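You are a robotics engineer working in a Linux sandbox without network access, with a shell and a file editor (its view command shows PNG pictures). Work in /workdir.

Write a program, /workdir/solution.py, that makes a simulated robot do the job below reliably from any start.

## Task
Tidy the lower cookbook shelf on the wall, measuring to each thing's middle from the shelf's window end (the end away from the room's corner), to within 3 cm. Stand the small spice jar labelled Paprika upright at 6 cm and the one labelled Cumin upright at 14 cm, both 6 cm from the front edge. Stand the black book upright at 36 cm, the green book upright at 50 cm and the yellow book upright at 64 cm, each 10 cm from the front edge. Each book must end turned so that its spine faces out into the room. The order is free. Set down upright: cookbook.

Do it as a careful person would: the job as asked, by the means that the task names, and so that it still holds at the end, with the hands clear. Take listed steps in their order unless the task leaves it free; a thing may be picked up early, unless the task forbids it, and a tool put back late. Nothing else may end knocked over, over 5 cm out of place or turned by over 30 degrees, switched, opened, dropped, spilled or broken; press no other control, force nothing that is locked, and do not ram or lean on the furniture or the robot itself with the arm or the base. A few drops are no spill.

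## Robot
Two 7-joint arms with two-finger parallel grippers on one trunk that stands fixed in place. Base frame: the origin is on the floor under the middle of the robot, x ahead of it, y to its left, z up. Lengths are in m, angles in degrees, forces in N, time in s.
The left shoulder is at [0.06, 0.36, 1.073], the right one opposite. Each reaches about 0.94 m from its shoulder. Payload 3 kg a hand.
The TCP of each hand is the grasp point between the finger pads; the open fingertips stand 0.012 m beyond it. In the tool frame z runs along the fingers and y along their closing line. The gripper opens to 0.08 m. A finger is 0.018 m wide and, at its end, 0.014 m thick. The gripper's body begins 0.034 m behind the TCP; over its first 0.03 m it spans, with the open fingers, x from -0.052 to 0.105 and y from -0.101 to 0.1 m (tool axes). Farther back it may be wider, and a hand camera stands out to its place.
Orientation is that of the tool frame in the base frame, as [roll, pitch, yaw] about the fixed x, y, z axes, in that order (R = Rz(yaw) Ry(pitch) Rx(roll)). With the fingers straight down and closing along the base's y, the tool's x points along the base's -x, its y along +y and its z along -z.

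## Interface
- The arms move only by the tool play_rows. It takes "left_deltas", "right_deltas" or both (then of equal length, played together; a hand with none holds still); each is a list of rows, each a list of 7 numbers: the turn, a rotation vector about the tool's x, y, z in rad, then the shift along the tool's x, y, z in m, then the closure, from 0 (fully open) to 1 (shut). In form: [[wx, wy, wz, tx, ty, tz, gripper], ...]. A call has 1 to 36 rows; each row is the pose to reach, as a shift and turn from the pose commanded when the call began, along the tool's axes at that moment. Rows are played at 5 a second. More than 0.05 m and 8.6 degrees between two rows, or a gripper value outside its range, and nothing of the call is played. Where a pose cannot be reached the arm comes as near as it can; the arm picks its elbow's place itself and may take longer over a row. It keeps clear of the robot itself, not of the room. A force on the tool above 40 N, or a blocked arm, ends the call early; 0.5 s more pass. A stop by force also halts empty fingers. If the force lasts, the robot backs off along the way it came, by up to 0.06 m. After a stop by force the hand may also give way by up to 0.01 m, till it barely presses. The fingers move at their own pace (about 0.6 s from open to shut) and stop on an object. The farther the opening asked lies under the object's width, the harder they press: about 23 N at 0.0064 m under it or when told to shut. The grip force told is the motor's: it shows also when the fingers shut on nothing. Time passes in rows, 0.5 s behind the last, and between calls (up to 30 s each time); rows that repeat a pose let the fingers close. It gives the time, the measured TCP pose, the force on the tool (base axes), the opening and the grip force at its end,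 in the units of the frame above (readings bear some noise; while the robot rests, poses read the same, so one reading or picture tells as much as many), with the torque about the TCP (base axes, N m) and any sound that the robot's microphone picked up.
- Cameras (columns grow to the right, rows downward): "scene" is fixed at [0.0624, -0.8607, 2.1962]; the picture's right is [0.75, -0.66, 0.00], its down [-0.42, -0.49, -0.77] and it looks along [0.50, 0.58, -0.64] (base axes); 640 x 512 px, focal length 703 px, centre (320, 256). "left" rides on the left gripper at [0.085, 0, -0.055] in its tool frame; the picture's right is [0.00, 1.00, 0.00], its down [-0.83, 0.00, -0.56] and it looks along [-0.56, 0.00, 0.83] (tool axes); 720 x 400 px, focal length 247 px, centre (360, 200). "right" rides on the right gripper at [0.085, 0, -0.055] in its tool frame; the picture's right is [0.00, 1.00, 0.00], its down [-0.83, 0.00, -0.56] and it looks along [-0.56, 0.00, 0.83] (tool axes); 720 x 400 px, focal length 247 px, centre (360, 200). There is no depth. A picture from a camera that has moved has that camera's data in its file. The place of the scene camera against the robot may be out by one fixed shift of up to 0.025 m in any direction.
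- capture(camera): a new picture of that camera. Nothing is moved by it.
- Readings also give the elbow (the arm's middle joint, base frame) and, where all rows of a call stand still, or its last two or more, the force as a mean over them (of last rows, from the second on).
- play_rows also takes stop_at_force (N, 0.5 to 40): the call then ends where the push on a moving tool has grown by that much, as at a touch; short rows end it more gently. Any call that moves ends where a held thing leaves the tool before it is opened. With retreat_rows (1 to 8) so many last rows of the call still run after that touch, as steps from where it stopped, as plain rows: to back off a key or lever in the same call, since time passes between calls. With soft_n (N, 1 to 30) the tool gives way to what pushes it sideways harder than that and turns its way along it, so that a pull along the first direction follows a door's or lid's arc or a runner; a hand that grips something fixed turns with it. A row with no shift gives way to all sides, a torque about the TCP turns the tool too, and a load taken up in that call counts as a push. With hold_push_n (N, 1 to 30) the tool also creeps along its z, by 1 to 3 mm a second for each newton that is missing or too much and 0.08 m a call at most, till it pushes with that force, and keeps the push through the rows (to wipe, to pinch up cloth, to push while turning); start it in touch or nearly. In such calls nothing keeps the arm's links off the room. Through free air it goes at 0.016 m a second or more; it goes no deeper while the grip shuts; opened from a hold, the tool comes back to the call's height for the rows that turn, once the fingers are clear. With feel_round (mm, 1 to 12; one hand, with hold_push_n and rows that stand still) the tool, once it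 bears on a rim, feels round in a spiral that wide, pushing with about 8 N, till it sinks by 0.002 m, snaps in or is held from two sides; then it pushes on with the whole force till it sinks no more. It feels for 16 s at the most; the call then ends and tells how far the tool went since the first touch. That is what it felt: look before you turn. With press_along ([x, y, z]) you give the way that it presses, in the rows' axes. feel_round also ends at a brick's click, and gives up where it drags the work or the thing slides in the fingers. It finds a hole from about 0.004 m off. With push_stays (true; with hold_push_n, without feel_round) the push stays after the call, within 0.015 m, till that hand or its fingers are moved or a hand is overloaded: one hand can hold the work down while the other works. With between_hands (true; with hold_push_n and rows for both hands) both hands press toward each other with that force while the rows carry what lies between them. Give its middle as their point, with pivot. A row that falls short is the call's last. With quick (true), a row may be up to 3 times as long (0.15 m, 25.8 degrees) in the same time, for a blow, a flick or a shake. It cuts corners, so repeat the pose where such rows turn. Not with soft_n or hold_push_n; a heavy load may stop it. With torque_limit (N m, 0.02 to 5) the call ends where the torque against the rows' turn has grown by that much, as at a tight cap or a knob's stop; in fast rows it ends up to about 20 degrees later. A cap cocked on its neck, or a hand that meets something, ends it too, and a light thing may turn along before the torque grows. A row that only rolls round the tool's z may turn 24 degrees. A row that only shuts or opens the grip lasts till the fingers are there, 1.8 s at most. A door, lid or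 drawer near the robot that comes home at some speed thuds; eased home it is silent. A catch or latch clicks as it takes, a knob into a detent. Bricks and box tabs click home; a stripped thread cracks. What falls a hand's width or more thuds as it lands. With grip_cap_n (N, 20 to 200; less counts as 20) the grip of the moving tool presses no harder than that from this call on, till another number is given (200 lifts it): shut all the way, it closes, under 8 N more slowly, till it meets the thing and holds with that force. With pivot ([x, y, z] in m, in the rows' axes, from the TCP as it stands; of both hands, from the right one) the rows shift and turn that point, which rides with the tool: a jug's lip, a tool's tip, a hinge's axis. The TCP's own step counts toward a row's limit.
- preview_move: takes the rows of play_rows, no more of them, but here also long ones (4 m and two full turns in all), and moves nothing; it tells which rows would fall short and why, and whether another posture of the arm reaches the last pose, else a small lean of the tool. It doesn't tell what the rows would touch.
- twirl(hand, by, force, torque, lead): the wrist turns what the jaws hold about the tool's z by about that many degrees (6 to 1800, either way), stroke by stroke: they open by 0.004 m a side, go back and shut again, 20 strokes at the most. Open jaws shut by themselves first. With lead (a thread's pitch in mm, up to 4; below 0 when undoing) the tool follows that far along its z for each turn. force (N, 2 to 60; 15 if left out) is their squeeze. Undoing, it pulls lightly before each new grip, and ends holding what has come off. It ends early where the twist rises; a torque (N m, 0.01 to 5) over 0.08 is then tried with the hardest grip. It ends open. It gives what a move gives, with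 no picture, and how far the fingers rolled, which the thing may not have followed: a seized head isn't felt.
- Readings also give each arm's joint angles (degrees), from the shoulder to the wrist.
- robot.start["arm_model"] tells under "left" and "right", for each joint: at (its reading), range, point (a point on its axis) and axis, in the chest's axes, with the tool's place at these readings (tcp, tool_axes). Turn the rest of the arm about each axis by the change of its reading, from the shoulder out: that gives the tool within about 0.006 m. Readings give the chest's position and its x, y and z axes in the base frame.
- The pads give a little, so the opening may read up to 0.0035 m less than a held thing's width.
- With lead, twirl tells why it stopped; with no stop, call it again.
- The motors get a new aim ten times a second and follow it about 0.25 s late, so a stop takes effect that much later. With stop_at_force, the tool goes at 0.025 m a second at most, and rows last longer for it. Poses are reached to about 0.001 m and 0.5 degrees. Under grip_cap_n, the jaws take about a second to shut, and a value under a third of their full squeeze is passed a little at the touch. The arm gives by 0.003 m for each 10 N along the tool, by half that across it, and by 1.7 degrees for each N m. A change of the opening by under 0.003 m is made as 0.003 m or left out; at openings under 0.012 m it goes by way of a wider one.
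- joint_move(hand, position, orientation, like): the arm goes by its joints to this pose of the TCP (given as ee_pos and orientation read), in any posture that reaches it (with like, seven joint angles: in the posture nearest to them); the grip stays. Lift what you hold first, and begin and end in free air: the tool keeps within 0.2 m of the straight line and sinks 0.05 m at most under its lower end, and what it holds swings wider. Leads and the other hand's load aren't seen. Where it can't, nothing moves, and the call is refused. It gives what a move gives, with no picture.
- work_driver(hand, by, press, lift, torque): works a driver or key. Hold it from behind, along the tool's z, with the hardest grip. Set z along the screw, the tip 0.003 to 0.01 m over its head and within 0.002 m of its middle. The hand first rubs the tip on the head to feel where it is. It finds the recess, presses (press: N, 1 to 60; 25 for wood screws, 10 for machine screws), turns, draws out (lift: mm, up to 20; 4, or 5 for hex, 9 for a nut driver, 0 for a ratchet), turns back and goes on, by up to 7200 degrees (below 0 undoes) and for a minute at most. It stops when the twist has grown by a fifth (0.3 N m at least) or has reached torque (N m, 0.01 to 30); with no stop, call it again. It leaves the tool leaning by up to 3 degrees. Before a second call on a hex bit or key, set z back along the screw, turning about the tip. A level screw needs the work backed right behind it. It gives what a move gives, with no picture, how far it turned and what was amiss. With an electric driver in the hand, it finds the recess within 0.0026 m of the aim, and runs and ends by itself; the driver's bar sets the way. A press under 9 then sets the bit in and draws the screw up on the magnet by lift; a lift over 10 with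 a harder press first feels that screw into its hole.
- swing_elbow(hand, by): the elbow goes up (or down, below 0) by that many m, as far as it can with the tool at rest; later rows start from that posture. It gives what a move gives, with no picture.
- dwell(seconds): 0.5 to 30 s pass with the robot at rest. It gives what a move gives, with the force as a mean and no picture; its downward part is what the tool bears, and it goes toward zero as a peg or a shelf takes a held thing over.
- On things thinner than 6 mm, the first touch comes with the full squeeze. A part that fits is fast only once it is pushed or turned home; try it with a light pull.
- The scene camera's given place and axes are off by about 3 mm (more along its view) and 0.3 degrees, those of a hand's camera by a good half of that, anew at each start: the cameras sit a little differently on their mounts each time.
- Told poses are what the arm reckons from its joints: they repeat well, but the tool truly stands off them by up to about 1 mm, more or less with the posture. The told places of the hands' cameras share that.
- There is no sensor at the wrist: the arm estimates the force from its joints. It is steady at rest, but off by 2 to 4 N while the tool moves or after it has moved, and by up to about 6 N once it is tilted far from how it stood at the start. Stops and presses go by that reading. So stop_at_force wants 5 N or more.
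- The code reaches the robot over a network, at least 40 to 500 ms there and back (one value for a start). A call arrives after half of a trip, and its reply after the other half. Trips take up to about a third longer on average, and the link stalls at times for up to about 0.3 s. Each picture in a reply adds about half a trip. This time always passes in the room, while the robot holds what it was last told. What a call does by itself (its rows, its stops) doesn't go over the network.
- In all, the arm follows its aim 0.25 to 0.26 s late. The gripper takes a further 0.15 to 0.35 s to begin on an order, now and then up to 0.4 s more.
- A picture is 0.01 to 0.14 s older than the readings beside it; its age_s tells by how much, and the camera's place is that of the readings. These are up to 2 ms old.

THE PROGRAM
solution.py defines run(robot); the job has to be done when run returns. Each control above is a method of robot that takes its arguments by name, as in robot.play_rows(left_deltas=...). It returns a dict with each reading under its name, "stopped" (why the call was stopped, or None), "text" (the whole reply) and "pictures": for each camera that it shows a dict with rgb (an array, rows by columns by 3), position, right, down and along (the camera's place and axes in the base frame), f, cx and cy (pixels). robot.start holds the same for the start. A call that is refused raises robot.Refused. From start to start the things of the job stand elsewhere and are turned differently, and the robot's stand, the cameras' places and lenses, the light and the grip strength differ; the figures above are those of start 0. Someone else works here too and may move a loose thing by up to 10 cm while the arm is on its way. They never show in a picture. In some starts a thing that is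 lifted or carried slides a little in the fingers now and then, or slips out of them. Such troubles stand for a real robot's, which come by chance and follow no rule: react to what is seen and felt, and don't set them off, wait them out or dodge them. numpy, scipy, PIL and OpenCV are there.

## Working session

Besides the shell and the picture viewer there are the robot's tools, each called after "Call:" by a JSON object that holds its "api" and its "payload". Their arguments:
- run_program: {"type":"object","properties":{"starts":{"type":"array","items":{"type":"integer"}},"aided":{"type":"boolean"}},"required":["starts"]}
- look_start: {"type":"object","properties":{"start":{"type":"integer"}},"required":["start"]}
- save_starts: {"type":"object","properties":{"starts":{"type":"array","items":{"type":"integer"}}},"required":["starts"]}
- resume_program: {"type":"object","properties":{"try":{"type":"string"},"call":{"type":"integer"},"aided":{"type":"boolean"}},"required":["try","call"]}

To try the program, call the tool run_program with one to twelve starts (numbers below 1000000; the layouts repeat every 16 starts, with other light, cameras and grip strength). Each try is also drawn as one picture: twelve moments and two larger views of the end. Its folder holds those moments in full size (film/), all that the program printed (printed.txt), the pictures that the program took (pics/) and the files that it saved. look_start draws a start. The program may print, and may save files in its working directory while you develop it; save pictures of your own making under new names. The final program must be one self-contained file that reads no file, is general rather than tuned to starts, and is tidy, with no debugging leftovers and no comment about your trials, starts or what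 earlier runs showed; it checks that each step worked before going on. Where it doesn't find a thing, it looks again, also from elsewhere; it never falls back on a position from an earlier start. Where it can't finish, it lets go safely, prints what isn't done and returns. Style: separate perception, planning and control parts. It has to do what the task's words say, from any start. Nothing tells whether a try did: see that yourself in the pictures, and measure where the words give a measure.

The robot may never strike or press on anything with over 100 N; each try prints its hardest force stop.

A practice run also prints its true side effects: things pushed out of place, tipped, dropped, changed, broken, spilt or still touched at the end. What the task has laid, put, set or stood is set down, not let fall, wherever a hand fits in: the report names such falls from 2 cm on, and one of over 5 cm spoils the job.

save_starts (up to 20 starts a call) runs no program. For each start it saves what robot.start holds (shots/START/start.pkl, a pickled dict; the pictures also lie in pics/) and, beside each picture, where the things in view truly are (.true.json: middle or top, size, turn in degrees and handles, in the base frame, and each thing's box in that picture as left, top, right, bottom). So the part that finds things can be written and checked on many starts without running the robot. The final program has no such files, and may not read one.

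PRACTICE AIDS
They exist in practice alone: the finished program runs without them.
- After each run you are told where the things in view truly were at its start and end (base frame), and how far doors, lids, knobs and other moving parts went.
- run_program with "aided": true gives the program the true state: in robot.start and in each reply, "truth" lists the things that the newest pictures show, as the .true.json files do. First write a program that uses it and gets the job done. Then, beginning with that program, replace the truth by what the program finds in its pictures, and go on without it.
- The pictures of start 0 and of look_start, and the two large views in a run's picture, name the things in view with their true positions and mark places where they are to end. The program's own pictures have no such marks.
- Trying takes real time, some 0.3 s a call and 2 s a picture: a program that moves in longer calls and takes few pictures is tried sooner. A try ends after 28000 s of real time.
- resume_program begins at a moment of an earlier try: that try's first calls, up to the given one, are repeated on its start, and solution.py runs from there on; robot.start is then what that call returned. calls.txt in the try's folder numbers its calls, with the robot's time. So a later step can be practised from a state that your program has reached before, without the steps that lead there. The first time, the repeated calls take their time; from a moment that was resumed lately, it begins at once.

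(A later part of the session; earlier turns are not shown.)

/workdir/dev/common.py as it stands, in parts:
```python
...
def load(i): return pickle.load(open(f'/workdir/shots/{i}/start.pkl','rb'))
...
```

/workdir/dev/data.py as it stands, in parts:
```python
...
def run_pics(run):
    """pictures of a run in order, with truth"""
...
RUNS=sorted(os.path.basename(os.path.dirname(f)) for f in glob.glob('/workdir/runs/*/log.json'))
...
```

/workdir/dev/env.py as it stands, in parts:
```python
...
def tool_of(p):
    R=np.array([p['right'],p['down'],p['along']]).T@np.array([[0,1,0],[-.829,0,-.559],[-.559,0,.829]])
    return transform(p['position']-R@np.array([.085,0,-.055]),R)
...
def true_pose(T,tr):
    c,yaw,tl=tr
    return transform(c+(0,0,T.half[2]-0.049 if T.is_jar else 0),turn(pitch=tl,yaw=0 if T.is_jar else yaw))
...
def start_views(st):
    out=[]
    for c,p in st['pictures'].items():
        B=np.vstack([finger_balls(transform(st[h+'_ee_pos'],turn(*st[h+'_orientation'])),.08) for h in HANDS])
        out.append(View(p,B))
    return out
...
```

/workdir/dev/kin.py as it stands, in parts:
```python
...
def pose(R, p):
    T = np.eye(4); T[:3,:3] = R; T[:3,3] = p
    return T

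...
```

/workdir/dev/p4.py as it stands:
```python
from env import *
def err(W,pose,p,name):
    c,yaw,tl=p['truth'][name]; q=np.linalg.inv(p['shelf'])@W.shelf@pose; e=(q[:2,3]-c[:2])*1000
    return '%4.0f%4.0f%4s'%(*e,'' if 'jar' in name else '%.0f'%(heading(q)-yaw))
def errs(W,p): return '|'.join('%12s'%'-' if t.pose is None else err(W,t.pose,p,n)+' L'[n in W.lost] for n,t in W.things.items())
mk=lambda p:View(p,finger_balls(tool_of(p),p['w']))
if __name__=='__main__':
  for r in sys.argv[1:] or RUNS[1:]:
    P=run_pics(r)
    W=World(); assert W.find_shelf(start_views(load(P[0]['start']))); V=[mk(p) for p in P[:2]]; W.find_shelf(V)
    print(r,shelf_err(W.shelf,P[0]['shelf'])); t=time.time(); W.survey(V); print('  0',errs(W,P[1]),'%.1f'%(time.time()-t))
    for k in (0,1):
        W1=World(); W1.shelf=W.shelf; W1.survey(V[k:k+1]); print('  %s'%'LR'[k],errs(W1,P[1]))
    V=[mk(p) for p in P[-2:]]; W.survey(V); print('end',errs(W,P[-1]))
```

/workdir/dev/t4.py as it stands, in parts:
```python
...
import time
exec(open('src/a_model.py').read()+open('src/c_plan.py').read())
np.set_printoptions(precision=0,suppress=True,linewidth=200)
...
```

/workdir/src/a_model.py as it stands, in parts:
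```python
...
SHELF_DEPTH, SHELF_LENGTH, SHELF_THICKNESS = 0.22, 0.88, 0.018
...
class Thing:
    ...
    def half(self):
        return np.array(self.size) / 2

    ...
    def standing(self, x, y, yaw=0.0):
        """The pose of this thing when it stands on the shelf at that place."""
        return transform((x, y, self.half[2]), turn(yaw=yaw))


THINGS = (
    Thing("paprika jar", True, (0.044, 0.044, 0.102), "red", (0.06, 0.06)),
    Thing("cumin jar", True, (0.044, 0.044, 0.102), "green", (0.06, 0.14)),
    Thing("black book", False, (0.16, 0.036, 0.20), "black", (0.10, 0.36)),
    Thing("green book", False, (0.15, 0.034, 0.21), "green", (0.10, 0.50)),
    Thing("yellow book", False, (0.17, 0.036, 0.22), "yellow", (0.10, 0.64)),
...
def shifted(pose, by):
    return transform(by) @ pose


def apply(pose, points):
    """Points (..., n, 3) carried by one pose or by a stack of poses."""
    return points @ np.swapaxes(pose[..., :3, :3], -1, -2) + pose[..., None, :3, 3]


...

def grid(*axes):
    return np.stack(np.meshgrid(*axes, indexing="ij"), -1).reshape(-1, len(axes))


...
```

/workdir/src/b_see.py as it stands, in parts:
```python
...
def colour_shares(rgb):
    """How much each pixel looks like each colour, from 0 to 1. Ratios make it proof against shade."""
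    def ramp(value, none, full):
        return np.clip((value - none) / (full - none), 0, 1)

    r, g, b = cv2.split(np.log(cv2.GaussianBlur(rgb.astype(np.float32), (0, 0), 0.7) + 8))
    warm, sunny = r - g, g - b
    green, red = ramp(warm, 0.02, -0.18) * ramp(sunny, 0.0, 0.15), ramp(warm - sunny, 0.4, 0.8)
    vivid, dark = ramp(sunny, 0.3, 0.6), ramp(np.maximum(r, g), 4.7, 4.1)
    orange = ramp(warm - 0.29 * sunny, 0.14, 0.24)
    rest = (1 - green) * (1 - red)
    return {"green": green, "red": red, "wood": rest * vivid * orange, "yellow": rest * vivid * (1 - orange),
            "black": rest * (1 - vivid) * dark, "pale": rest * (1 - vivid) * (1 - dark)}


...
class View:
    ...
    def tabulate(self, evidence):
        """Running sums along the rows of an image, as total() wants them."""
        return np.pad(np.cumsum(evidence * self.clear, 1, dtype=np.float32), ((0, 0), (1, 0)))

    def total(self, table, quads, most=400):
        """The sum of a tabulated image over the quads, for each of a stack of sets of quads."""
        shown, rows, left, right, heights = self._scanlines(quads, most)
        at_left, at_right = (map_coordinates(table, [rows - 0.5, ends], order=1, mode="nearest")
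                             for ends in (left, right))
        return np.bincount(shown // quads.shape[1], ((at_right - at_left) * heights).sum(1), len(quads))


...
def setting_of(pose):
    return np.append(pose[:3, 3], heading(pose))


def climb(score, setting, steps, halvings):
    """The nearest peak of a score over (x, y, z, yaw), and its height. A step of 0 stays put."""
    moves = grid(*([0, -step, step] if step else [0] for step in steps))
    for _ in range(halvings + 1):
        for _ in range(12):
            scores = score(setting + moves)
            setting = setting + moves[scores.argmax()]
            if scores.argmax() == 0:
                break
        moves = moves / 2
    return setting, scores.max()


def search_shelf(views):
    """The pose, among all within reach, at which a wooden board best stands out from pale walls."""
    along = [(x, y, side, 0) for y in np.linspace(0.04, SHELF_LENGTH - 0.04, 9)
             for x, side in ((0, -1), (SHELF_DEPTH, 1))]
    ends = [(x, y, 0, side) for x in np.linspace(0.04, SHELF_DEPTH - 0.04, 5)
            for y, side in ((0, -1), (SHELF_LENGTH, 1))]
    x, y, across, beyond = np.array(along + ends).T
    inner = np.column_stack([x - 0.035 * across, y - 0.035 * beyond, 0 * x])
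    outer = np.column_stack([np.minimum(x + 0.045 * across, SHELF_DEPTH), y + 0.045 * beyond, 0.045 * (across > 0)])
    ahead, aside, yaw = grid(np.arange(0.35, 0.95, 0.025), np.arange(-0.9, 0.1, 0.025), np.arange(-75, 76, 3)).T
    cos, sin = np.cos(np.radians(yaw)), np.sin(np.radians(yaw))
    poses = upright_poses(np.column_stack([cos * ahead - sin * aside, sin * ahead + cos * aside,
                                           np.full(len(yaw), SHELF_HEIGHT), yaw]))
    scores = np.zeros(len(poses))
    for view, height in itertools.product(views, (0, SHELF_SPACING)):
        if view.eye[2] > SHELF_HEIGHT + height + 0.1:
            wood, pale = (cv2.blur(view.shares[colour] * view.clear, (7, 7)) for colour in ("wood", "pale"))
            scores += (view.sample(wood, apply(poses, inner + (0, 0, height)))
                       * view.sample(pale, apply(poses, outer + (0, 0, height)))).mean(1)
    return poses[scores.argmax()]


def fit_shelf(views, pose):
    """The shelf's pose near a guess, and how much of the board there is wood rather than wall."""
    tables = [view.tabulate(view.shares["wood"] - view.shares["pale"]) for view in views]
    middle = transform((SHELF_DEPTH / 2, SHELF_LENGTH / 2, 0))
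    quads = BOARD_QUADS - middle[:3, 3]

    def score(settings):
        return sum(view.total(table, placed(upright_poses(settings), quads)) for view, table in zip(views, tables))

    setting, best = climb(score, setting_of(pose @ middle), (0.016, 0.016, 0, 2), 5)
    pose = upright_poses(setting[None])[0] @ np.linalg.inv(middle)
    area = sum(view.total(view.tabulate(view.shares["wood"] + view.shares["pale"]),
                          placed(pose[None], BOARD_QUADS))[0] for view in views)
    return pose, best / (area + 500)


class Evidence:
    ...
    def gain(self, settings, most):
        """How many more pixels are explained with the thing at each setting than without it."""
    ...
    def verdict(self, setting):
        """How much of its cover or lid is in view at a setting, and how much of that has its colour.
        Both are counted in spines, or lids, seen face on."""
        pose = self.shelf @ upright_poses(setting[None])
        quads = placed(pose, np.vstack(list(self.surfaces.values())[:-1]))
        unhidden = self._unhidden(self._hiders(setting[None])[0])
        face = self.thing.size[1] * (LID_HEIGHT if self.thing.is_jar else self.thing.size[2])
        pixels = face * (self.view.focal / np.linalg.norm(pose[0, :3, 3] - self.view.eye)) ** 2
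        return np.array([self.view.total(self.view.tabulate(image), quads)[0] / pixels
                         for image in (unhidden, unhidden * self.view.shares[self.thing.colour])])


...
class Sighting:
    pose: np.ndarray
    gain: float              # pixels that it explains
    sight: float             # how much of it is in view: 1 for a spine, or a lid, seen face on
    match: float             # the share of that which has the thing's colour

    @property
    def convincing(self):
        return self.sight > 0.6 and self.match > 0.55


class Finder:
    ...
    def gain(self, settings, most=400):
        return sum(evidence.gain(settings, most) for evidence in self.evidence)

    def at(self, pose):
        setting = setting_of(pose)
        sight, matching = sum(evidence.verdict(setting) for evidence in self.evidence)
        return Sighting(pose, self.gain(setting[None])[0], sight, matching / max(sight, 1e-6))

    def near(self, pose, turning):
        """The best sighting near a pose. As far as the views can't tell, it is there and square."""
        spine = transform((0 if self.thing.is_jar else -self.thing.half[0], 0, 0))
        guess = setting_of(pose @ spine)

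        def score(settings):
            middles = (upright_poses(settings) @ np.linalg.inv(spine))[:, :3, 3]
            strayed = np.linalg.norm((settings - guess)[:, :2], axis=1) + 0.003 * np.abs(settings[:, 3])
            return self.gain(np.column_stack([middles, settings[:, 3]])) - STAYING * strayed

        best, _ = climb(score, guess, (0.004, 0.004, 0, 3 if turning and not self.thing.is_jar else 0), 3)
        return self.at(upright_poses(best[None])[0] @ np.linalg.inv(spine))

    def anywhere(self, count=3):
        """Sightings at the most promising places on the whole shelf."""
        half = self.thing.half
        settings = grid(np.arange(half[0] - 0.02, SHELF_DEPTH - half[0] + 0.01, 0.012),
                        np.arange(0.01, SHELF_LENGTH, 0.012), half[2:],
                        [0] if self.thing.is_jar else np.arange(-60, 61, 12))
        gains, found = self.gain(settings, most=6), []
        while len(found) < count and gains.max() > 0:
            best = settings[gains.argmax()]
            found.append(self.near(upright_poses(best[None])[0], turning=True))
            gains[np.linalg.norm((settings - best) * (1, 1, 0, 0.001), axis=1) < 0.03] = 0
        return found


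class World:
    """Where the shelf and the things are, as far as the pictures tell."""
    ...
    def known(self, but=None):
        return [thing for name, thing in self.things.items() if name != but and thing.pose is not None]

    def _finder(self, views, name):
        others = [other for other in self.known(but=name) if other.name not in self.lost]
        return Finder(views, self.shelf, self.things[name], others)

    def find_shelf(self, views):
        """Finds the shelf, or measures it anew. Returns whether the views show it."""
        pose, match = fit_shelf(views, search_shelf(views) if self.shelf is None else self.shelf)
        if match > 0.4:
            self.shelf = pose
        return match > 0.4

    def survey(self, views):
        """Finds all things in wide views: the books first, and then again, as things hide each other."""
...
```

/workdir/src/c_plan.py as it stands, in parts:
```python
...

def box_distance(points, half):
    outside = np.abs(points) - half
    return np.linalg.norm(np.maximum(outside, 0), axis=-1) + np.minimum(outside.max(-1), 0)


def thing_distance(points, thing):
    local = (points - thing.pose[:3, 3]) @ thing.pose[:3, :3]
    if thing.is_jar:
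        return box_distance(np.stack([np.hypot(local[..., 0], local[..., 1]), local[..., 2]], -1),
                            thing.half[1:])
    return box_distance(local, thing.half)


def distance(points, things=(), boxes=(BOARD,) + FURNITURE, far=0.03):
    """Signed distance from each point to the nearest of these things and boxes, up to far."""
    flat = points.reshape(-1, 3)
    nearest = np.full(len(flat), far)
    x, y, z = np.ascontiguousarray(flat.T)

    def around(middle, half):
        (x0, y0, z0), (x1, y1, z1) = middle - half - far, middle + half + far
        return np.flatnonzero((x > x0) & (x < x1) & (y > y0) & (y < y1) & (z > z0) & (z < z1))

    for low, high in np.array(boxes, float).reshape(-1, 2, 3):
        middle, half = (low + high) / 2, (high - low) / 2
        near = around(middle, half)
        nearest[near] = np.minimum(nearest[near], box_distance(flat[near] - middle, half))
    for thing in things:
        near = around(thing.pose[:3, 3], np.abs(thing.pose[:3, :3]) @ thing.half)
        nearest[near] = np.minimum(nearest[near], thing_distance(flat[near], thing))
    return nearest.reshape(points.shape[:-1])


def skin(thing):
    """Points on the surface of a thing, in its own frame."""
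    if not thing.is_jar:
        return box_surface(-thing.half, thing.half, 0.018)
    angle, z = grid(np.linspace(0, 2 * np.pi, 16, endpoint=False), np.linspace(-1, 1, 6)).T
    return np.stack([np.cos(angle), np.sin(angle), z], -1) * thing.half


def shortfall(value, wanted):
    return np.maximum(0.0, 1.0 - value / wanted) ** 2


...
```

```bash
cd /workdir; python3 - <<'EOF'
s=open('src/b_see.py').read()
a=s.index("    green, red = ramp(warm, 0.02"); b=s.index("    orange = ramp(")
s=s[:a]+'''    vivid, dark = ramp(sunny, 0.3, 0.6), ramp(np.maximum(r, g), 4.7, 4.1)
    green = ramp(warm - 0.3 * sunny * dark, 0.02, -0.16) * ramp(sunny, 0.0, 0.15)
    red = ramp(warm - sunny, 0.4, 0.8)
'''+s[b:]
open('src/b_see.py','w').write(s)
EOF
python3 dev/p4.py | grep -vE '^  [LR]'
cat > dev/p6.py <<'EOF'
from p4 import *
# close views: what the checks say when nothing has moved
for r in sys.argv[1:] or RUNS[1:]:
    P=run_pics(r); W=World(); W.find_shelf(start_views(load(P[0]['start']))); V=[mk(p) for p in P[:2]]; W.find_shelf(V); W.survey(V); print(r)
    for k,p in enumerate(P[2:-2],2):
        if p['gf']>5: continue
        for n,T in W.things.items():
            if np.linalg.norm(T.pose[:2,3]-p['truth'][n][0][:2])>0.04: W.things[n]=T.at(T.standing(*T.goal))
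        v=mk(p); o=[]; tcp=apply(np.linalg.inv(W.shelf),tool_of(p)[None,:3,3])[0]
        target=min(W.things,key=lambda n:abs(W.things[n].pose[1,3]-tcp[1]))
        for n,T in W.things.items():
            F=W._finder([v],n); s=F.at(T.pose)
            best=max((x for x in F.anywhere() if x.convincing),key=lambda x:x.gain,default=None)
            t='%4.1f %.2f'%(s.sight,s.match) if s.sight>.3 else ' '*9
            t+=' %5.2f %3.0f'%(s.gain/best.gain,1000*np.linalg.norm(best.pose[:2,3]-T.pose[:2,3])) if best else ' '*10
            o.append(t)
            if n==target: a=F.near(T.pose,False); al='%s: %s ->%s'%(n[:6],err(W,T.pose,p,n)[:8],err(W,a.pose,p,n)[:8])
        print('%2d'%k,'|'.join(o),al,'x%.2f'%tcp[0])
EOF
python3 dev/p6.py 009_start11 008_start5 009_start1
```

```text
008_start5 [-0.6  0.3  0.  -0. ]
  0   -1   1     |  -2   2     |   2   2  -0 |  -0   0   1 |  -1   1  -0  2.2
end   -2  -1     |  -0  -1     |   3   2  -0 |  -2   1   2 |  -1   0   1 
009_start1 [ 0.4  1.1  0.  -0.1]
  0   -3   1     |  -4   0     |   2   0  -1 |  -1  -1  -0 |  -1  -1  -0  2.7
end    1   1     |  -3   1     |   1   1   1 |  -3  -2   1 |  -3   1   3 
009_start11 [-1.5  2.5  0.  -0.4]
  0   -3   2     |  -3   2     |  -0   1  -1 |  -3   0   0 |  -3   1   0  2.7
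end    5  -2     |   4  -1     |   7   2  -0 |   2   0   2 |   2  -0   0 
009_start12 [-3.3 -2.8  0.   0.1]
  0   -1  -1     |  -4   1     |   2   0  -0 |   1  -0   0 |  -1   1   0  2.8
end   -5  -3     |  -1  -3     |   2  -1  -0 |   1  -0   0 |   1   1   0 
009_start2 [1.5 1.5 0.  0.3]
  0    2   1     |   1   2     |   3   2  -0 |  -0   2   0 |   1   2  -0  2.5
end    4   1     |   3   1     |   3   3   1 |  -1   1   1 |  -1   1  -0 
009_start3 [ 1.7  0.1  0.  -0.3]
  0    0  -0     |  -1   2     |  -0   3  -1 |  -3   1  -0 |  -3   1   0  2.7
end    2  -2     |  -0  -1     |   3   4   1 |  -2   2   0 |  -5  -1  -1 
009_start6 [ 3.2 -0.8  0.  -0.1]
  0    4  -0     |   4  -1     |   8   2  -0 |   5   2   1 |   5   4   0  2.6
end    2  -2     |   2  -3     |   7  -0  -0 |   3   0   1 |   5   2   2 
009_start11
 2  2.3 0.90  0.84   8| 5.9 0.83  0.38   6| 5.5 0.66  0.99  11|                   |                    paprik:   -3   2 ->   4  -2 x-0.04
 3  2.7 0.91  0.82   8| 4.0 0.97 -0.16   6| 3.2 0.68  0.87 105|           0.00  61|                    paprik:   -3   2 ->   5  -2 x0.00
 4  4.4 0.80  0.72   8|                   | 1.9 0.95  0.93  16|                   |                    paprik:   -3   2 ->   4  -2 x0.06
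 9  2.3 0.91  0.86   8|                   |                   |                   |                    paprik:   -4   2 ->   2  -3 x-0.06
10                    | 3.1 0.90  0.76   7| 4.2 0.69  0.94   4| 1.8 0.83  0.90   6| 1.1 0.81  0.87   8 cumin :   -3   2 ->   4  -0 x-0.10
11                    | 2.6 0.93  0.79   5| 3.1 0.74  0.97   9|                   |                    cumin :   -3   2 ->   0  -1 x0.02
12                    | 4.1 0.90  0.85   5| 3.2 0.78  0.98  13|                   |                    cumin :   -3   2 ->   2   0 x0.05
18  2.9 0.92  0.89   7| 2.3 0.88  0.84   5|                   |                   |                    cumin :   -3   1 ->   1  -2 x-0.04
19                    |                   | 2.4 0.75  0.86   3| 5.1 0.77  0.95   6| 4.8 0.85  0.95   5 black :   -0   1 ->   2  -2 x-0.04
20                    |                   | 2.5 0.75  0.85   9| 5.6 0.78  0.94   4| 3.6 0.90  0.96   5 black :   -0   1 ->   2  -2 x-0.03
21                    |                   | 4.2 0.76  0.86   2| 4.3 0.85  0.98  20|                    black :   -0   1 ->   2  -3 x0.03
25                    | 6.1 0.81  0.85  10| 2.3 0.66  0.59   8| 4.3 0.73  0.87   7|                    black :   -5   4 ->   2  -1 x-0.04
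26                    |                   | 9.4 0.94  0.91  10| 0.8 0.69  0.85   7| 3.6 0.72  0.88   8 green :   -3   0 ->   3   1 x-0.05
27                    |                   | 8.5 0.94  0.93  10| 0.8 0.67  0.83   7| 3.9 0.70  0.87   8 green :   -3   0 ->   3   1 x-0.03
28                    |                   | 5.3 0.96  0.94   5|                   | 5.6 0.66  0.90   7 green :   -3   0 ->   3   0 x0.02
32                    | 3.6 0.82  0.77   6| 4.7 0.84  0.82  12| 0.9 0.66  0.76   9|10.2 0.75  0.96   5 green :   -7   2 ->   2  -0 x-0.04
33                    |                   |                   | 8.5 0.93  0.93  11| 2.2 0.93  0.98  15 yellow:   -3   1 ->  -0   1 x-0.04
34                    |                   |                   | 7.1 0.94  0.92  12| 2.4 0.90  0.97  19 yellow:   -3   1 ->   1   1 x-0.02
35                    |                   |                   | 3.3 0.89  0.92  36| 6.1 0.51  0.75  16 yellow:   -3   1 ->   1  -0 x0.03
39                    |                   | 4.0 0.89  0.90  11| 7.4 0.88  0.94  12| 2.0 0.89  0.88  16 yellow:   -2   3 ->  -1  -0 x-0.04
008_start5
 2  2.2 0.89  0.90   4| 6.6 0.96  0.93   4| 0.7 0.93  0.94   4|                   |                    paprik:   -1   1 ->  -4  -1 x-0.06
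 3  2.6 0.93  0.90   3| 0.8 1.00  0.53   4|                   |                   |                    paprik:   -1   1 ->  -3  -1 x0.01
 4  4.2 0.88  0.88   3|                   |                   |                   |                    paprik:   -1   1 ->  -1  -1 x0.06
 8  2.3 0.90  0.92   4|                   |                   |                   |                    paprik:   -0   1 ->  -3  -1 x-0.07
 9                    | 2.5 0.91  0.88   3| 5.2 0.73  0.99   3| 2.9 0.95  1.01  11| 1.3 0.92  1.00   1 cumin :   -2   2 ->  -2  -1 x-0.06
10                    | 2.8 0.90  0.90   3| 5.6 0.70  0.97   4|                   |                    cumin :   -2   2 ->  -1  -1 x0.02
11                    | 4.5 0.96  0.92   3| 4.3 0.46  0.68  91|                   |                    cumin :   -2   2 ->  -1  -1 x0.07
16  2.6 0.92  0.93   3| 2.6 0.93  0.91   3|                   |                   |                    cumin :    0   1 ->  -2  -1 x-0.07
17                    |                   | 2.3 0.71  0.82  13| 4.9 0.84  1.00  14| 5.2 0.82  0.98  47 black :    2   2 ->   1  -1 x-0.04
18                    |                   | 2.5 0.75  0.85  17| 5.4 0.84  1.00  22| 3.9 0.81  0.98  56 black :    2   2 ->  -1  -1 x-0.03
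19                    |                   | 3.9 0.72  0.81  23| 4.7 0.86  0.96  60|                    black :    2   2 ->  -1  -1 x0.03
23                    | 6.0 0.83  0.90   3| 2.3 0.69  0.81  15| 4.2 0.78  1.00   1|                    black :   -1   2 ->   1  -1 x-0.04
24                    |                   | 9.8 1.00  0.99  10| 1.7 0.86  0.98  10| 4.2 0.70  0.96  26 green :   -0   0 ->  -1   1 x-0.05
25                    |                   | 8.5 0.99  0.99   9| 1.8 0.85  0.98   1| 4.7 0.70  0.96  13 green :   -0   0 ->   0   1 x-0.03
26                    |                   | 5.0 0.99  0.99   8| 2.4 0.84  0.98  14| 6.7 0.60  0.94  35 green :   -0   0 ->   1   1 x0.01
30                    |           0.00 447| 9.7 0.91  0.97   1| 3.1 0.00 -1.31  81| 9.5 0.75  0.98  33 green :    8 -86 ->  66   4 x-0.05
31                    |           0.00 445| 9.2 0.95  1.00   3| 4.5 0.00 -1.24  84| 9.5 0.77  0.99   2 green :    8 -86 ->  58  -7 x-0.04
32                    |           0.00 444| 5.6 0.96  1.00   2| 5.3 0.00 -1.35  83| 8.6 0.68  0.99   2 green :    8 -86 ->  50 -13 x-0.01
33                    |           0.00 447|           0.05 128| 5.5 0.22 -0.33  90| 5.8 0.48  0.80 134 green :    8 -86 ->  10  -9 x0.05
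36                    |                   | 8.3 0.81  0.98   4| 2.0 0.82  0.86   2| 8.2 0.65  0.99   1 green :   -1   2 ->  -2  -1 x-0.04
37                    |                   |                   |11.1 0.99  1.00  10| 1.7 0.86  0.97  10 yellow:   -1   1 ->  -1   0 x-0.05
38                    |                   |                   | 9.1 0.97  1.00   6| 1.9 0.84  0.95  17 yellow:   -1   1 ->  -0   0 x-0.01
39                    |                   |                   | 6.5 0.97  1.00   4| 2.9 0.74  0.94   4 yellow:   -1   1 ->   0  -0 x0.03
43                    |                   | 9.3 0.99  0.99  21| 5.3 0.95  0.99   4| 1.7 0.87  0.99   5 yellow:    0   1 ->  -2   0 x-0.04
009_start1
 2  2.2 0.92  0.99   1|                   |                   |                   |                    paprik:   -3   1 ->  -2   0 x-0.06
 3  2.6 0.96  0.97   2|                   |                   |                   |                    paprik:   -3   1 ->  -1  -0 x0.02
 4  4.4 0.84  0.92   3|                   |                   |                   |                    paprik:   -3   1 ->   0  -1 x0.07
 8  2.3 0.92  1.00   1|                   |                   |                   |                    paprik:    0   0 ->  -0   0 x-0.07
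 9                    | 2.2 0.91  0.94   3| 7.8 0.69  0.99   2| 0.9 0.94  0.99   1|                    cumin :   -4   0 ->  -1  -1 x-0.05
10                    | 2.7 0.89  0.91   3| 5.8 0.57  0.97   2|                   |                    cumin :   -4   0 ->  -1  -1 x0.02
11                    | 4.4 0.83  0.87   4| 3.1 0.71  0.97   3|                   |                    cumin :   -4   0 ->   0  -1 x0.07
16  2.3 0.78  0.98   3| 2.3 0.93  0.94   2|                   |                   |                    cumin :    0   1 ->  -1  -0 x-0.07
17                    |                   | 2.4 0.75  0.90   1| 4.9 0.83  1.00  16| 5.3 0.88  0.99  32 black :    2   0 ->   2  -2 x-0.04
18                    |                   | 2.5 0.77  0.90  17| 5.4 0.84  1.00  14| 4.0 0.92  0.99   1 black :    2   0 ->   1  -2 x-0.03
19                    |                   | 3.9 0.77  0.87  21| 4.6 0.86  0.98  29|                    black :    2   0 ->   1  -2 x0.03
23                    | 6.0 0.87  0.98   2| 2.3 0.71  0.85  12| 4.6 0.75  0.99   1|                    black :   -2   1 ->   3  -1 x-0.04
24                    |                   |10.0 0.97  0.98   9| 1.7 0.82  0.94  11| 4.2 0.76  0.98   8 green :   -1  -1 ->  -2   0 x-0.05
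25                    |                   | 8.5 0.96  0.97  11| 1.8 0.81  0.93  12| 4.7 0.73  0.96   9 green :   -1  -1 ->  -0   0 x-0.03
26                    |                   | 4.9 0.95  0.95  10| 2.4 0.79  0.91  17| 6.7 0.63  0.95   7 green :   -1  -1 ->   1   1 x0.02
30                    |                   | 5.6 0.87  0.98  10| 1.7 0.86  0.95   7|10.2 0.72  0.99  10 green :    2   0 ->  -4  -1 x-0.04
31                    |                   |                   |10.3 0.97  0.99  19| 1.8 0.88  0.96  15 yellow:   -1  -1 ->  -1   0 x-0.05
32                    |                   |                   | 8.8 0.96  0.98  23| 2.0 0.87  0.98   3 yellow:   -1  -1 ->   2  -0 x-0.02
33                    |                   |                   | 5.7 0.93  0.97  22| 2.8 0.73  0.97   4 yellow:   -1  -1 ->  -0   0 x0.02
37                    |                   | 7.9 0.96  1.00  23| 5.5 0.93  0.96   9| 1.8 0.95  0.98   9 yellow:   -0   0 ->  -4  -0 x-0.05
```

```bash
cd /workdir; python3 - <<'EOF'
import re
m=open('src/a_model.py').read(); p=open('src/c_plan.py').read(); s=open('src/b_see.py').read()
# move the distance helpers to the geometry part
a=p.index("def box_distance("); b=p.index("def distance(")
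helpers=p[a:b]; p=p[:a]+p[b:]
a=p.index("def skin("); b=p.index("def shortfall(")
helpers+=p[a:b]; p=p[:a]+p[b:]
m=m.rstrip()+"\n\n\n"+helpers.rstrip()+"\n\n\n"
s+='''
    def align(self, views, name, within):
        """Corrects a thing's place by a close view. Returns whether it was within that distance."""
        thing = self.things[name]
        sighting = self._finder(views, name).near(thing.pose, turning=False)
        if not sighting.convincing or apart(sighting.pose, thing.pose) > within:
            return False
        self.things[name] = thing.at(sighting.pose)
        return True

    def stirred(self, views, name):
        """Whether the views show that a thing is no longer where it was."""
        thing, finder = self.things[name], self._finder(views, name)
        here = finder.at(thing.pose)
        if here.sight > 1 and here.match < 0.35:
            return True
        return any(there.convincing and apart(there.pose, thing.pose) > 0.02 and here.gain < 0.6 * there.gain
                   and min(thing_distance(apply(there.pose, skin(thing)), other).min()
                           for other in self.known(but=name)) > -0.005
                   for there in ([finder.near(thing.pose, turning=True)] if here.sight > 1 else finder.anywhere()))
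'''
m=m.replace('''def grid(*axes):''','''def apart(pose, other):
    return np.linalg.norm(pose[:3, 3] - other[:3, 3])


def grid(*axes):''')
open('src/a_model.py','w').write(m); open('src/c_plan.py','w').write(p); open('src/b_see.py','w').write(s)
EOF
cat > dev/p7.py <<'EOF'
from p4 import *
# false alarms and detection of moved things, in single close views
rng=np.random.default_rng(0); miss=[]; n_false=n_all=0
for r in sys.argv[1:] or RUNS[1:]:
    P=run_pics(r); W=World(); W.find_shelf(start_views(load(P[0]['start']))); V=[mk(p) for p in P[:2]]; W.find_shelf(V); W.survey(V); print(r)
    for k,p in enumerate(P[2:-2],2):
        tool=np.linalg.inv(W.shelf)@tool_of(p); held=None
        for n,T in W.things.items():
            c,yaw,tl=p['truth'][n]
            if np.linalg.norm(T.pose[:2,3]-c[:2])>0.015: W.things[n]=T.at(T.standing(*(c[:2]+rng.normal(0,.002,2))))
        target=min(W.things,key=lambda n:abs(W.things[n].pose[1,3]-tool[1,3]))
        v=mk(p)
        if p['gf']>5:
            T=W.things[target]; keep=T; W.things[target]=T.at(shifted(T.pose,(0,0,.012))); held=target
        al=[n for n in W.things if n!=held and W.stirred([v],n)]; n_all+=1
        if al: print('  false alarm',k,al,'held',held,'x%.2f'%tool[0,3]); n_false+=1
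        if held: W.things[held]=keep
        else:
            keep=W.things[target]
            if not W.align([v],target,0.012): print('  align failed',k,target,'x%.2f'%tool[0,3])
            good=W.things[target]
            for d in (0.018,0.03,0.06,0.1):
                a=rng.uniform(0,6.28); W.things[target]=keep.at(shifted(good.pose,(d*np.cos(a)*.6,d*np.sin(a),0)))
                if apart(W.things[target].pose,good.pose)>0.016 and W.align([v],target,0.012): print('  missed',k,target,d,round(np.degrees(a)),'x%.2f'%tool[0,3],err(W,W.things[target].pose,p,target))
            W.things[target]=keep
print(n_false,n_all)
EOF
time python3 dev/p7.py
```

```text
008_start5
  false alarm 35 ['cumin jar', 'yellow book'] held green book x0.06
  false alarm 43 ['cumin jar'] held None x-0.04
009_start1
  align failed 30 green book x-0.04
  false alarm 37 ['cumin jar'] held None x-0.05
  align failed 37 yellow book x-0.05
009_start11
  align failed 28 green book x0.02
  false alarm 36 ['cumin jar'] held yellow book x0.03
  false alarm 38 ['cumin jar'] held yellow book x0.05
  false alarm 39 ['cumin jar'] held None x-0.04
009_start12
  missed 19 black book 0.03 154 x-0.02  -24   3  -0
  false alarm 35 ['cumin jar'] held yellow book x0.03
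  false alarm 37 ['cumin jar'] held yellow book x0.04
009_start2
  align failed 22 black book x-0.04
  false alarm 25 ['black book'] held None x0.03
  false alarm 26 ['black book'] held green book x0.03
  align failed 29 green book x-0.04
  false alarm 30 ['cumin jar'] held None x-0.04
  false alarm 31 ['cumin jar'] held None x-0.03
  align failed 32 yellow book x0.02
  false alarm 33 ['cumin jar'] held yellow book x0.03
  false alarm 34 ['cumin jar'] held yellow book x0.03
  false alarm 35 ['cumin jar'] held yellow book x0.05
  false alarm 36 ['cumin jar'] held None x-0.05
009_start3
  align failed 23 black book x-0.04
  false alarm 26 ['paprika jar', 'black book'] held None x0.02
  false alarm 27 ['black book'] held green book x0.03
  align failed 30 green book x-0.04
  false alarm 35 ['cumin jar'] held yellow book x0.04
  false alarm 36 ['cumin jar'] held yellow book x0.04
  false alarm 37 ['cumin jar'] held None x-0.05
  align failed 37 yellow book x-0.05
009_start6
  missed 23 green book 0.06 180 x-0.05  -27   7   1
  align failed 29 green book x-0.04
  false alarm 36 ['cumin jar'] held None x-0.05
  align failed 36 yellow book x-0.05
22 259
real	2m30.567s
user	2m30.082s
sys	0m1.289s
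```

```bash
cd /workdir; cat > dev/p8.py <<'EOF'
from p4 import *
for r,k,n in (('009_start12',19,'black book'),('009_start6',23,'green book'),('009_start2',24,'green book'),('009_start1',24,'green book')):
    P=run_pics(r); p=P[k]; W=World(); W.shelf=p['shelf']; W.lost=set()
    for T in THINGS: W.things[T.name]=T.at(true_pose(T,p['truth'][T.name]))
    F=W._finder([mk(p)],n); s0=setting_of(W.things[n].pose)
    print(r,k,n,(np.linalg.inv(W.shelf)@tool_of(p))[:3,3].round(3))
    for dy in (-6,-3,0,3,6): print('%3d'%dy,(F.gain(np.array([s0+(dx/1000,dy/1000,0,0) for dx in range(-36,25,6)]))/100).round().astype(int))
EOF
python3 dev/p8.py
```

```text
009_start12 19 black book [-0.027  0.602  0.1  ]
 -6 [ 15  40  63  80  91 105 112 117 121 117 108]
 -3 [ 17  42  72  97 119 140 149 141 128 116 107]
  0 [ 46  69  91 112 132 138 136 131 128 118 107]
  3 [ 88 108 122 115 112 111 110 108 106 103 100]
  6 [ 86  98 104  98  94  95  89  83  82  81  80]
009_start6 23 green book [-0.043  0.689  0.101]
 -6 [104 105 106 108 109 113 117 117 117 119 119]
 -3 [105 123 137 144 145 149 154 154 152 151 148]
  0 [101 123 142 157 170 184 192 187 176 164 152]
  3 [124 137 150 165 175 179 180 177 171 164 153]
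  6 [154 157 152 147 144 145 149 148 145 144 141]
009_start2 24 green book [-0.026  0.689  0.1  ]
 -6 [139 144 146 148 151 156 158 159 162 162 162]
 -3 [132 160 184 195 198 204 207 205 204 201 190]
  0 [133 161 189 214 236 255 254 244 224 206 190]
  3 [168 188 207 228 246 250 247 239 225 207 190]
  6 [199 225 226 216 209 209 209 204 201 197 189]
009_start1 24 green book [-0.046  0.689  0.24 ]
 -6 [65 65 65 65 66 66 66 67 68 69 70]
 -3 [79 82 85 85 86 86 86 87 87 87 86]
  0 [ 82  88  92  97 101 103 104 101  97  93  89]
  3 [87 91 94 94 93 93 92 91 91 90 88]
  6 [78 78 77 77 76 76 75 75 75 75 75]
```

```bash
cd /workdir; python3 - <<'EOF'
s=open('src/b_see.py').read()
a=s.index("def climb("); b=s.index("def search_shelf")
s=s[:a]+'''def climb(score, setting, steps, levels=3):
    """The nearest peak of a score over (x, y, z, yaw), and its height. A step of 0 stays put."""
    strides = ([0, -1, 1, -2, 2], [0, -1, 1, -2, 2], [0, -1, 1], [0, -1, 1])
    moves = grid(*(step * np.array(stride) if step else [0] for step, stride in zip(steps, strides)))
    for _ in range(levels):
        for _ in range(10):
            scores = score(setting + moves)
            setting = setting + moves[scores.argmax()]
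            if scores.argmax() == 0:
                break
        moves = moves / 2.5
    return setting, scores.max()


'''+s[b:]
s=s.replace("(0.016, 0.016, 0, 2), 5)","(0.012, 0.012, 0, 1.5), levels=5)")
s=s.replace("(0.004, 0.004, 0, 3 if turning and not self.thing.is_jar else 0), 3)","(0.006, 0.003, 0, 3 if turning and not self.thing.is_jar else 0))")
s=s.replace('''    def anywhere(self, count=3):
        """Sightings at the most promising places on the whole shelf."""
''','''    def anywhere(self, count=3, between=(0, SHELF_LENGTH)):
        """Sightings at the most promising places on the shelf, or on a stretch of it."""
''')
s=s.replace("np.arange(0.01, SHELF_LENGTH, 0.012), half[2:],","np.arange(*np.clip(between, 0.01, SHELF_LENGTH), 0.012), half[2:],")
a=s.index("    def stirred(")
s=s[:a]+'''    def stirred(self, views, name):
        """Whether the views show that a thing is no longer where it was."""
        thing, finder = self.things[name], self._finder(views, name)
        here = finder.at(thing.pose)
        if here.sight <= 1:
            sightings = finder.anywhere(1, between=thing.pose[1, 3] + np.array([-0.11, 0.11]))
        elif here.match > 0.35:
            sightings = [finder.near(thing.pose, turning=False)]
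        else:
            return True
        return any(there.convincing and there.novelty > 0.5 and here.gain < 0.6 * there.gain
                   and apart(there.pose, thing.pose) > 0.02 for there in sightings)
'''
s=s.replace('''        Both are counted in spines, or lids, seen face on."""''','''        Both are counted in spines, or lids, seen face on; the latter also in pixels."""''')
s=s.replace('''        return np.array([self.view.total(self.view.tabulate(image), quads)[0] / pixels
                         for image in (unhidden, unhidden * self.view.shares[self.thing.colour])])''','''        seen, coloured = (self.view.total(self.view.tabulate(image), quads)[0]
                          for image in (unhidden, unhidden * self.view.shares[self.thing.colour]))
        return np.array([seen / pixels, coloured / pixels, coloured])''')
s=s.replace('''        sight, matching = sum(evidence.verdict(setting) for evidence in self.evidence)
        return Sighting(pose, self.gain(setting[None])[0], sight, matching / max(sight, 1e-6))''','''        sight, matching, pixels = sum(evidence.verdict(setting) for evidence in self.evidence)
        gain = self.gain(setting[None])[0]
        return Sighting(pose, gain, sight, matching / max(sight, 1e-6), gain / max(pixels, 1))''')
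s=s.replace('''has the thing's colour

''','''has the thing's colour
    novelty: float           # the share of that again which nothing else accounts for

''')
open('src/b_see.py','w').write(s)
s=open('dev/p7.py').read()
s=s.replace("if np.linalg.norm(T.pose[:2,3]-c[:2])>0.015:","if np.linalg.norm(T.pose[:2,3]-c[:2])>0.006:")
s=s.replace("if not W.align([v],target,0.012): print","if tool[0,3]>0 and not W.things[target].is_jar: continue\n            if not W.align([v],target,0.012): print")
open('dev/p7.py','w').write(s)
EOF
(python3 dev/p4.py | grep -vE '^  [LR]' > /tmp/p4.txt &) ; time python3 dev/p7.py; cat /tmp/p4.txt
```

```text
008_start5
  false alarm 35 ['yellow book'] held green book x0.06
009_start1
009_start11
009_start12
009_start2
009_start3
009_start6
1 259
008_start5 [-0.7  1.   0.  -0. ]
  0   -0   1     |  -2   2     |   2   2  -0 |  -0   0   1 |  -2   1  -0  2.8
end   -2  -1     |  -0  -0     |   3   2  -0 |  -1   1   2 |  -1   0   1 
009_start1 [ 0.4  1.2  0.  -0. ]
  0   -3   1     |  -4   0     |   2   0  -1 |  -1  -2  -0 |  -2  -1  -1  2.8
end    1   1     |  -3   1     |   0   1   1 |  -3  -2   1 |  -3   0   2 
009_start11 [-1.2  2.5  0.  -0.4]
  0   -3   2     |  -3   3     |  -0   1  -1 |  -3   0   0 |  -3   1   0  3.0
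end    5  -2     |   4  -1     |   7   2  -0 |   2   1   2 |   3  -0   0 
009_start12 [-3.6 -2.9  0.   0. ]
  0   -2  -2     |  -4   1     |   3  -0   0 |   1  -0   0 |  -1   1   0  3.0
end   -6  -2     |  -2  -3     |   2  -1   0 |   1  -1   0 |   1   1   1 
009_start2 [1.5 1.4 0.  0.3]
  0    2   1     |   2   2     |   3   2  -0 |  -0   2   0 |   0   2  -0  3.0
end    4   0     |   3   1     |   3   3   1 |  -1   2   1 |  -1   2  -0 
009_start3 [ 1.4  0.2  0.  -0.2]
  0    0  -0     |  -2   2     |  -0   3  -1 |  -3   1  -0 |  -3   1   0  3.2
end    3  -2     |   0  -1     |   2   4   1 |  -2   2   0 |  -5  -1  -1 
009_start6 [ 3.3 -0.9  0.  -0.1]
  0    3  -0     |   3  -1     |   8   2  -1 |   5   2   1 |   4   4   0  3.1
end    1  -2     |   2  -3     |   6  -0  -1 |   3   1   2 |   5   2   2 
real	1m50.233s
user	1m48.648s
sys	0m1.150s
```

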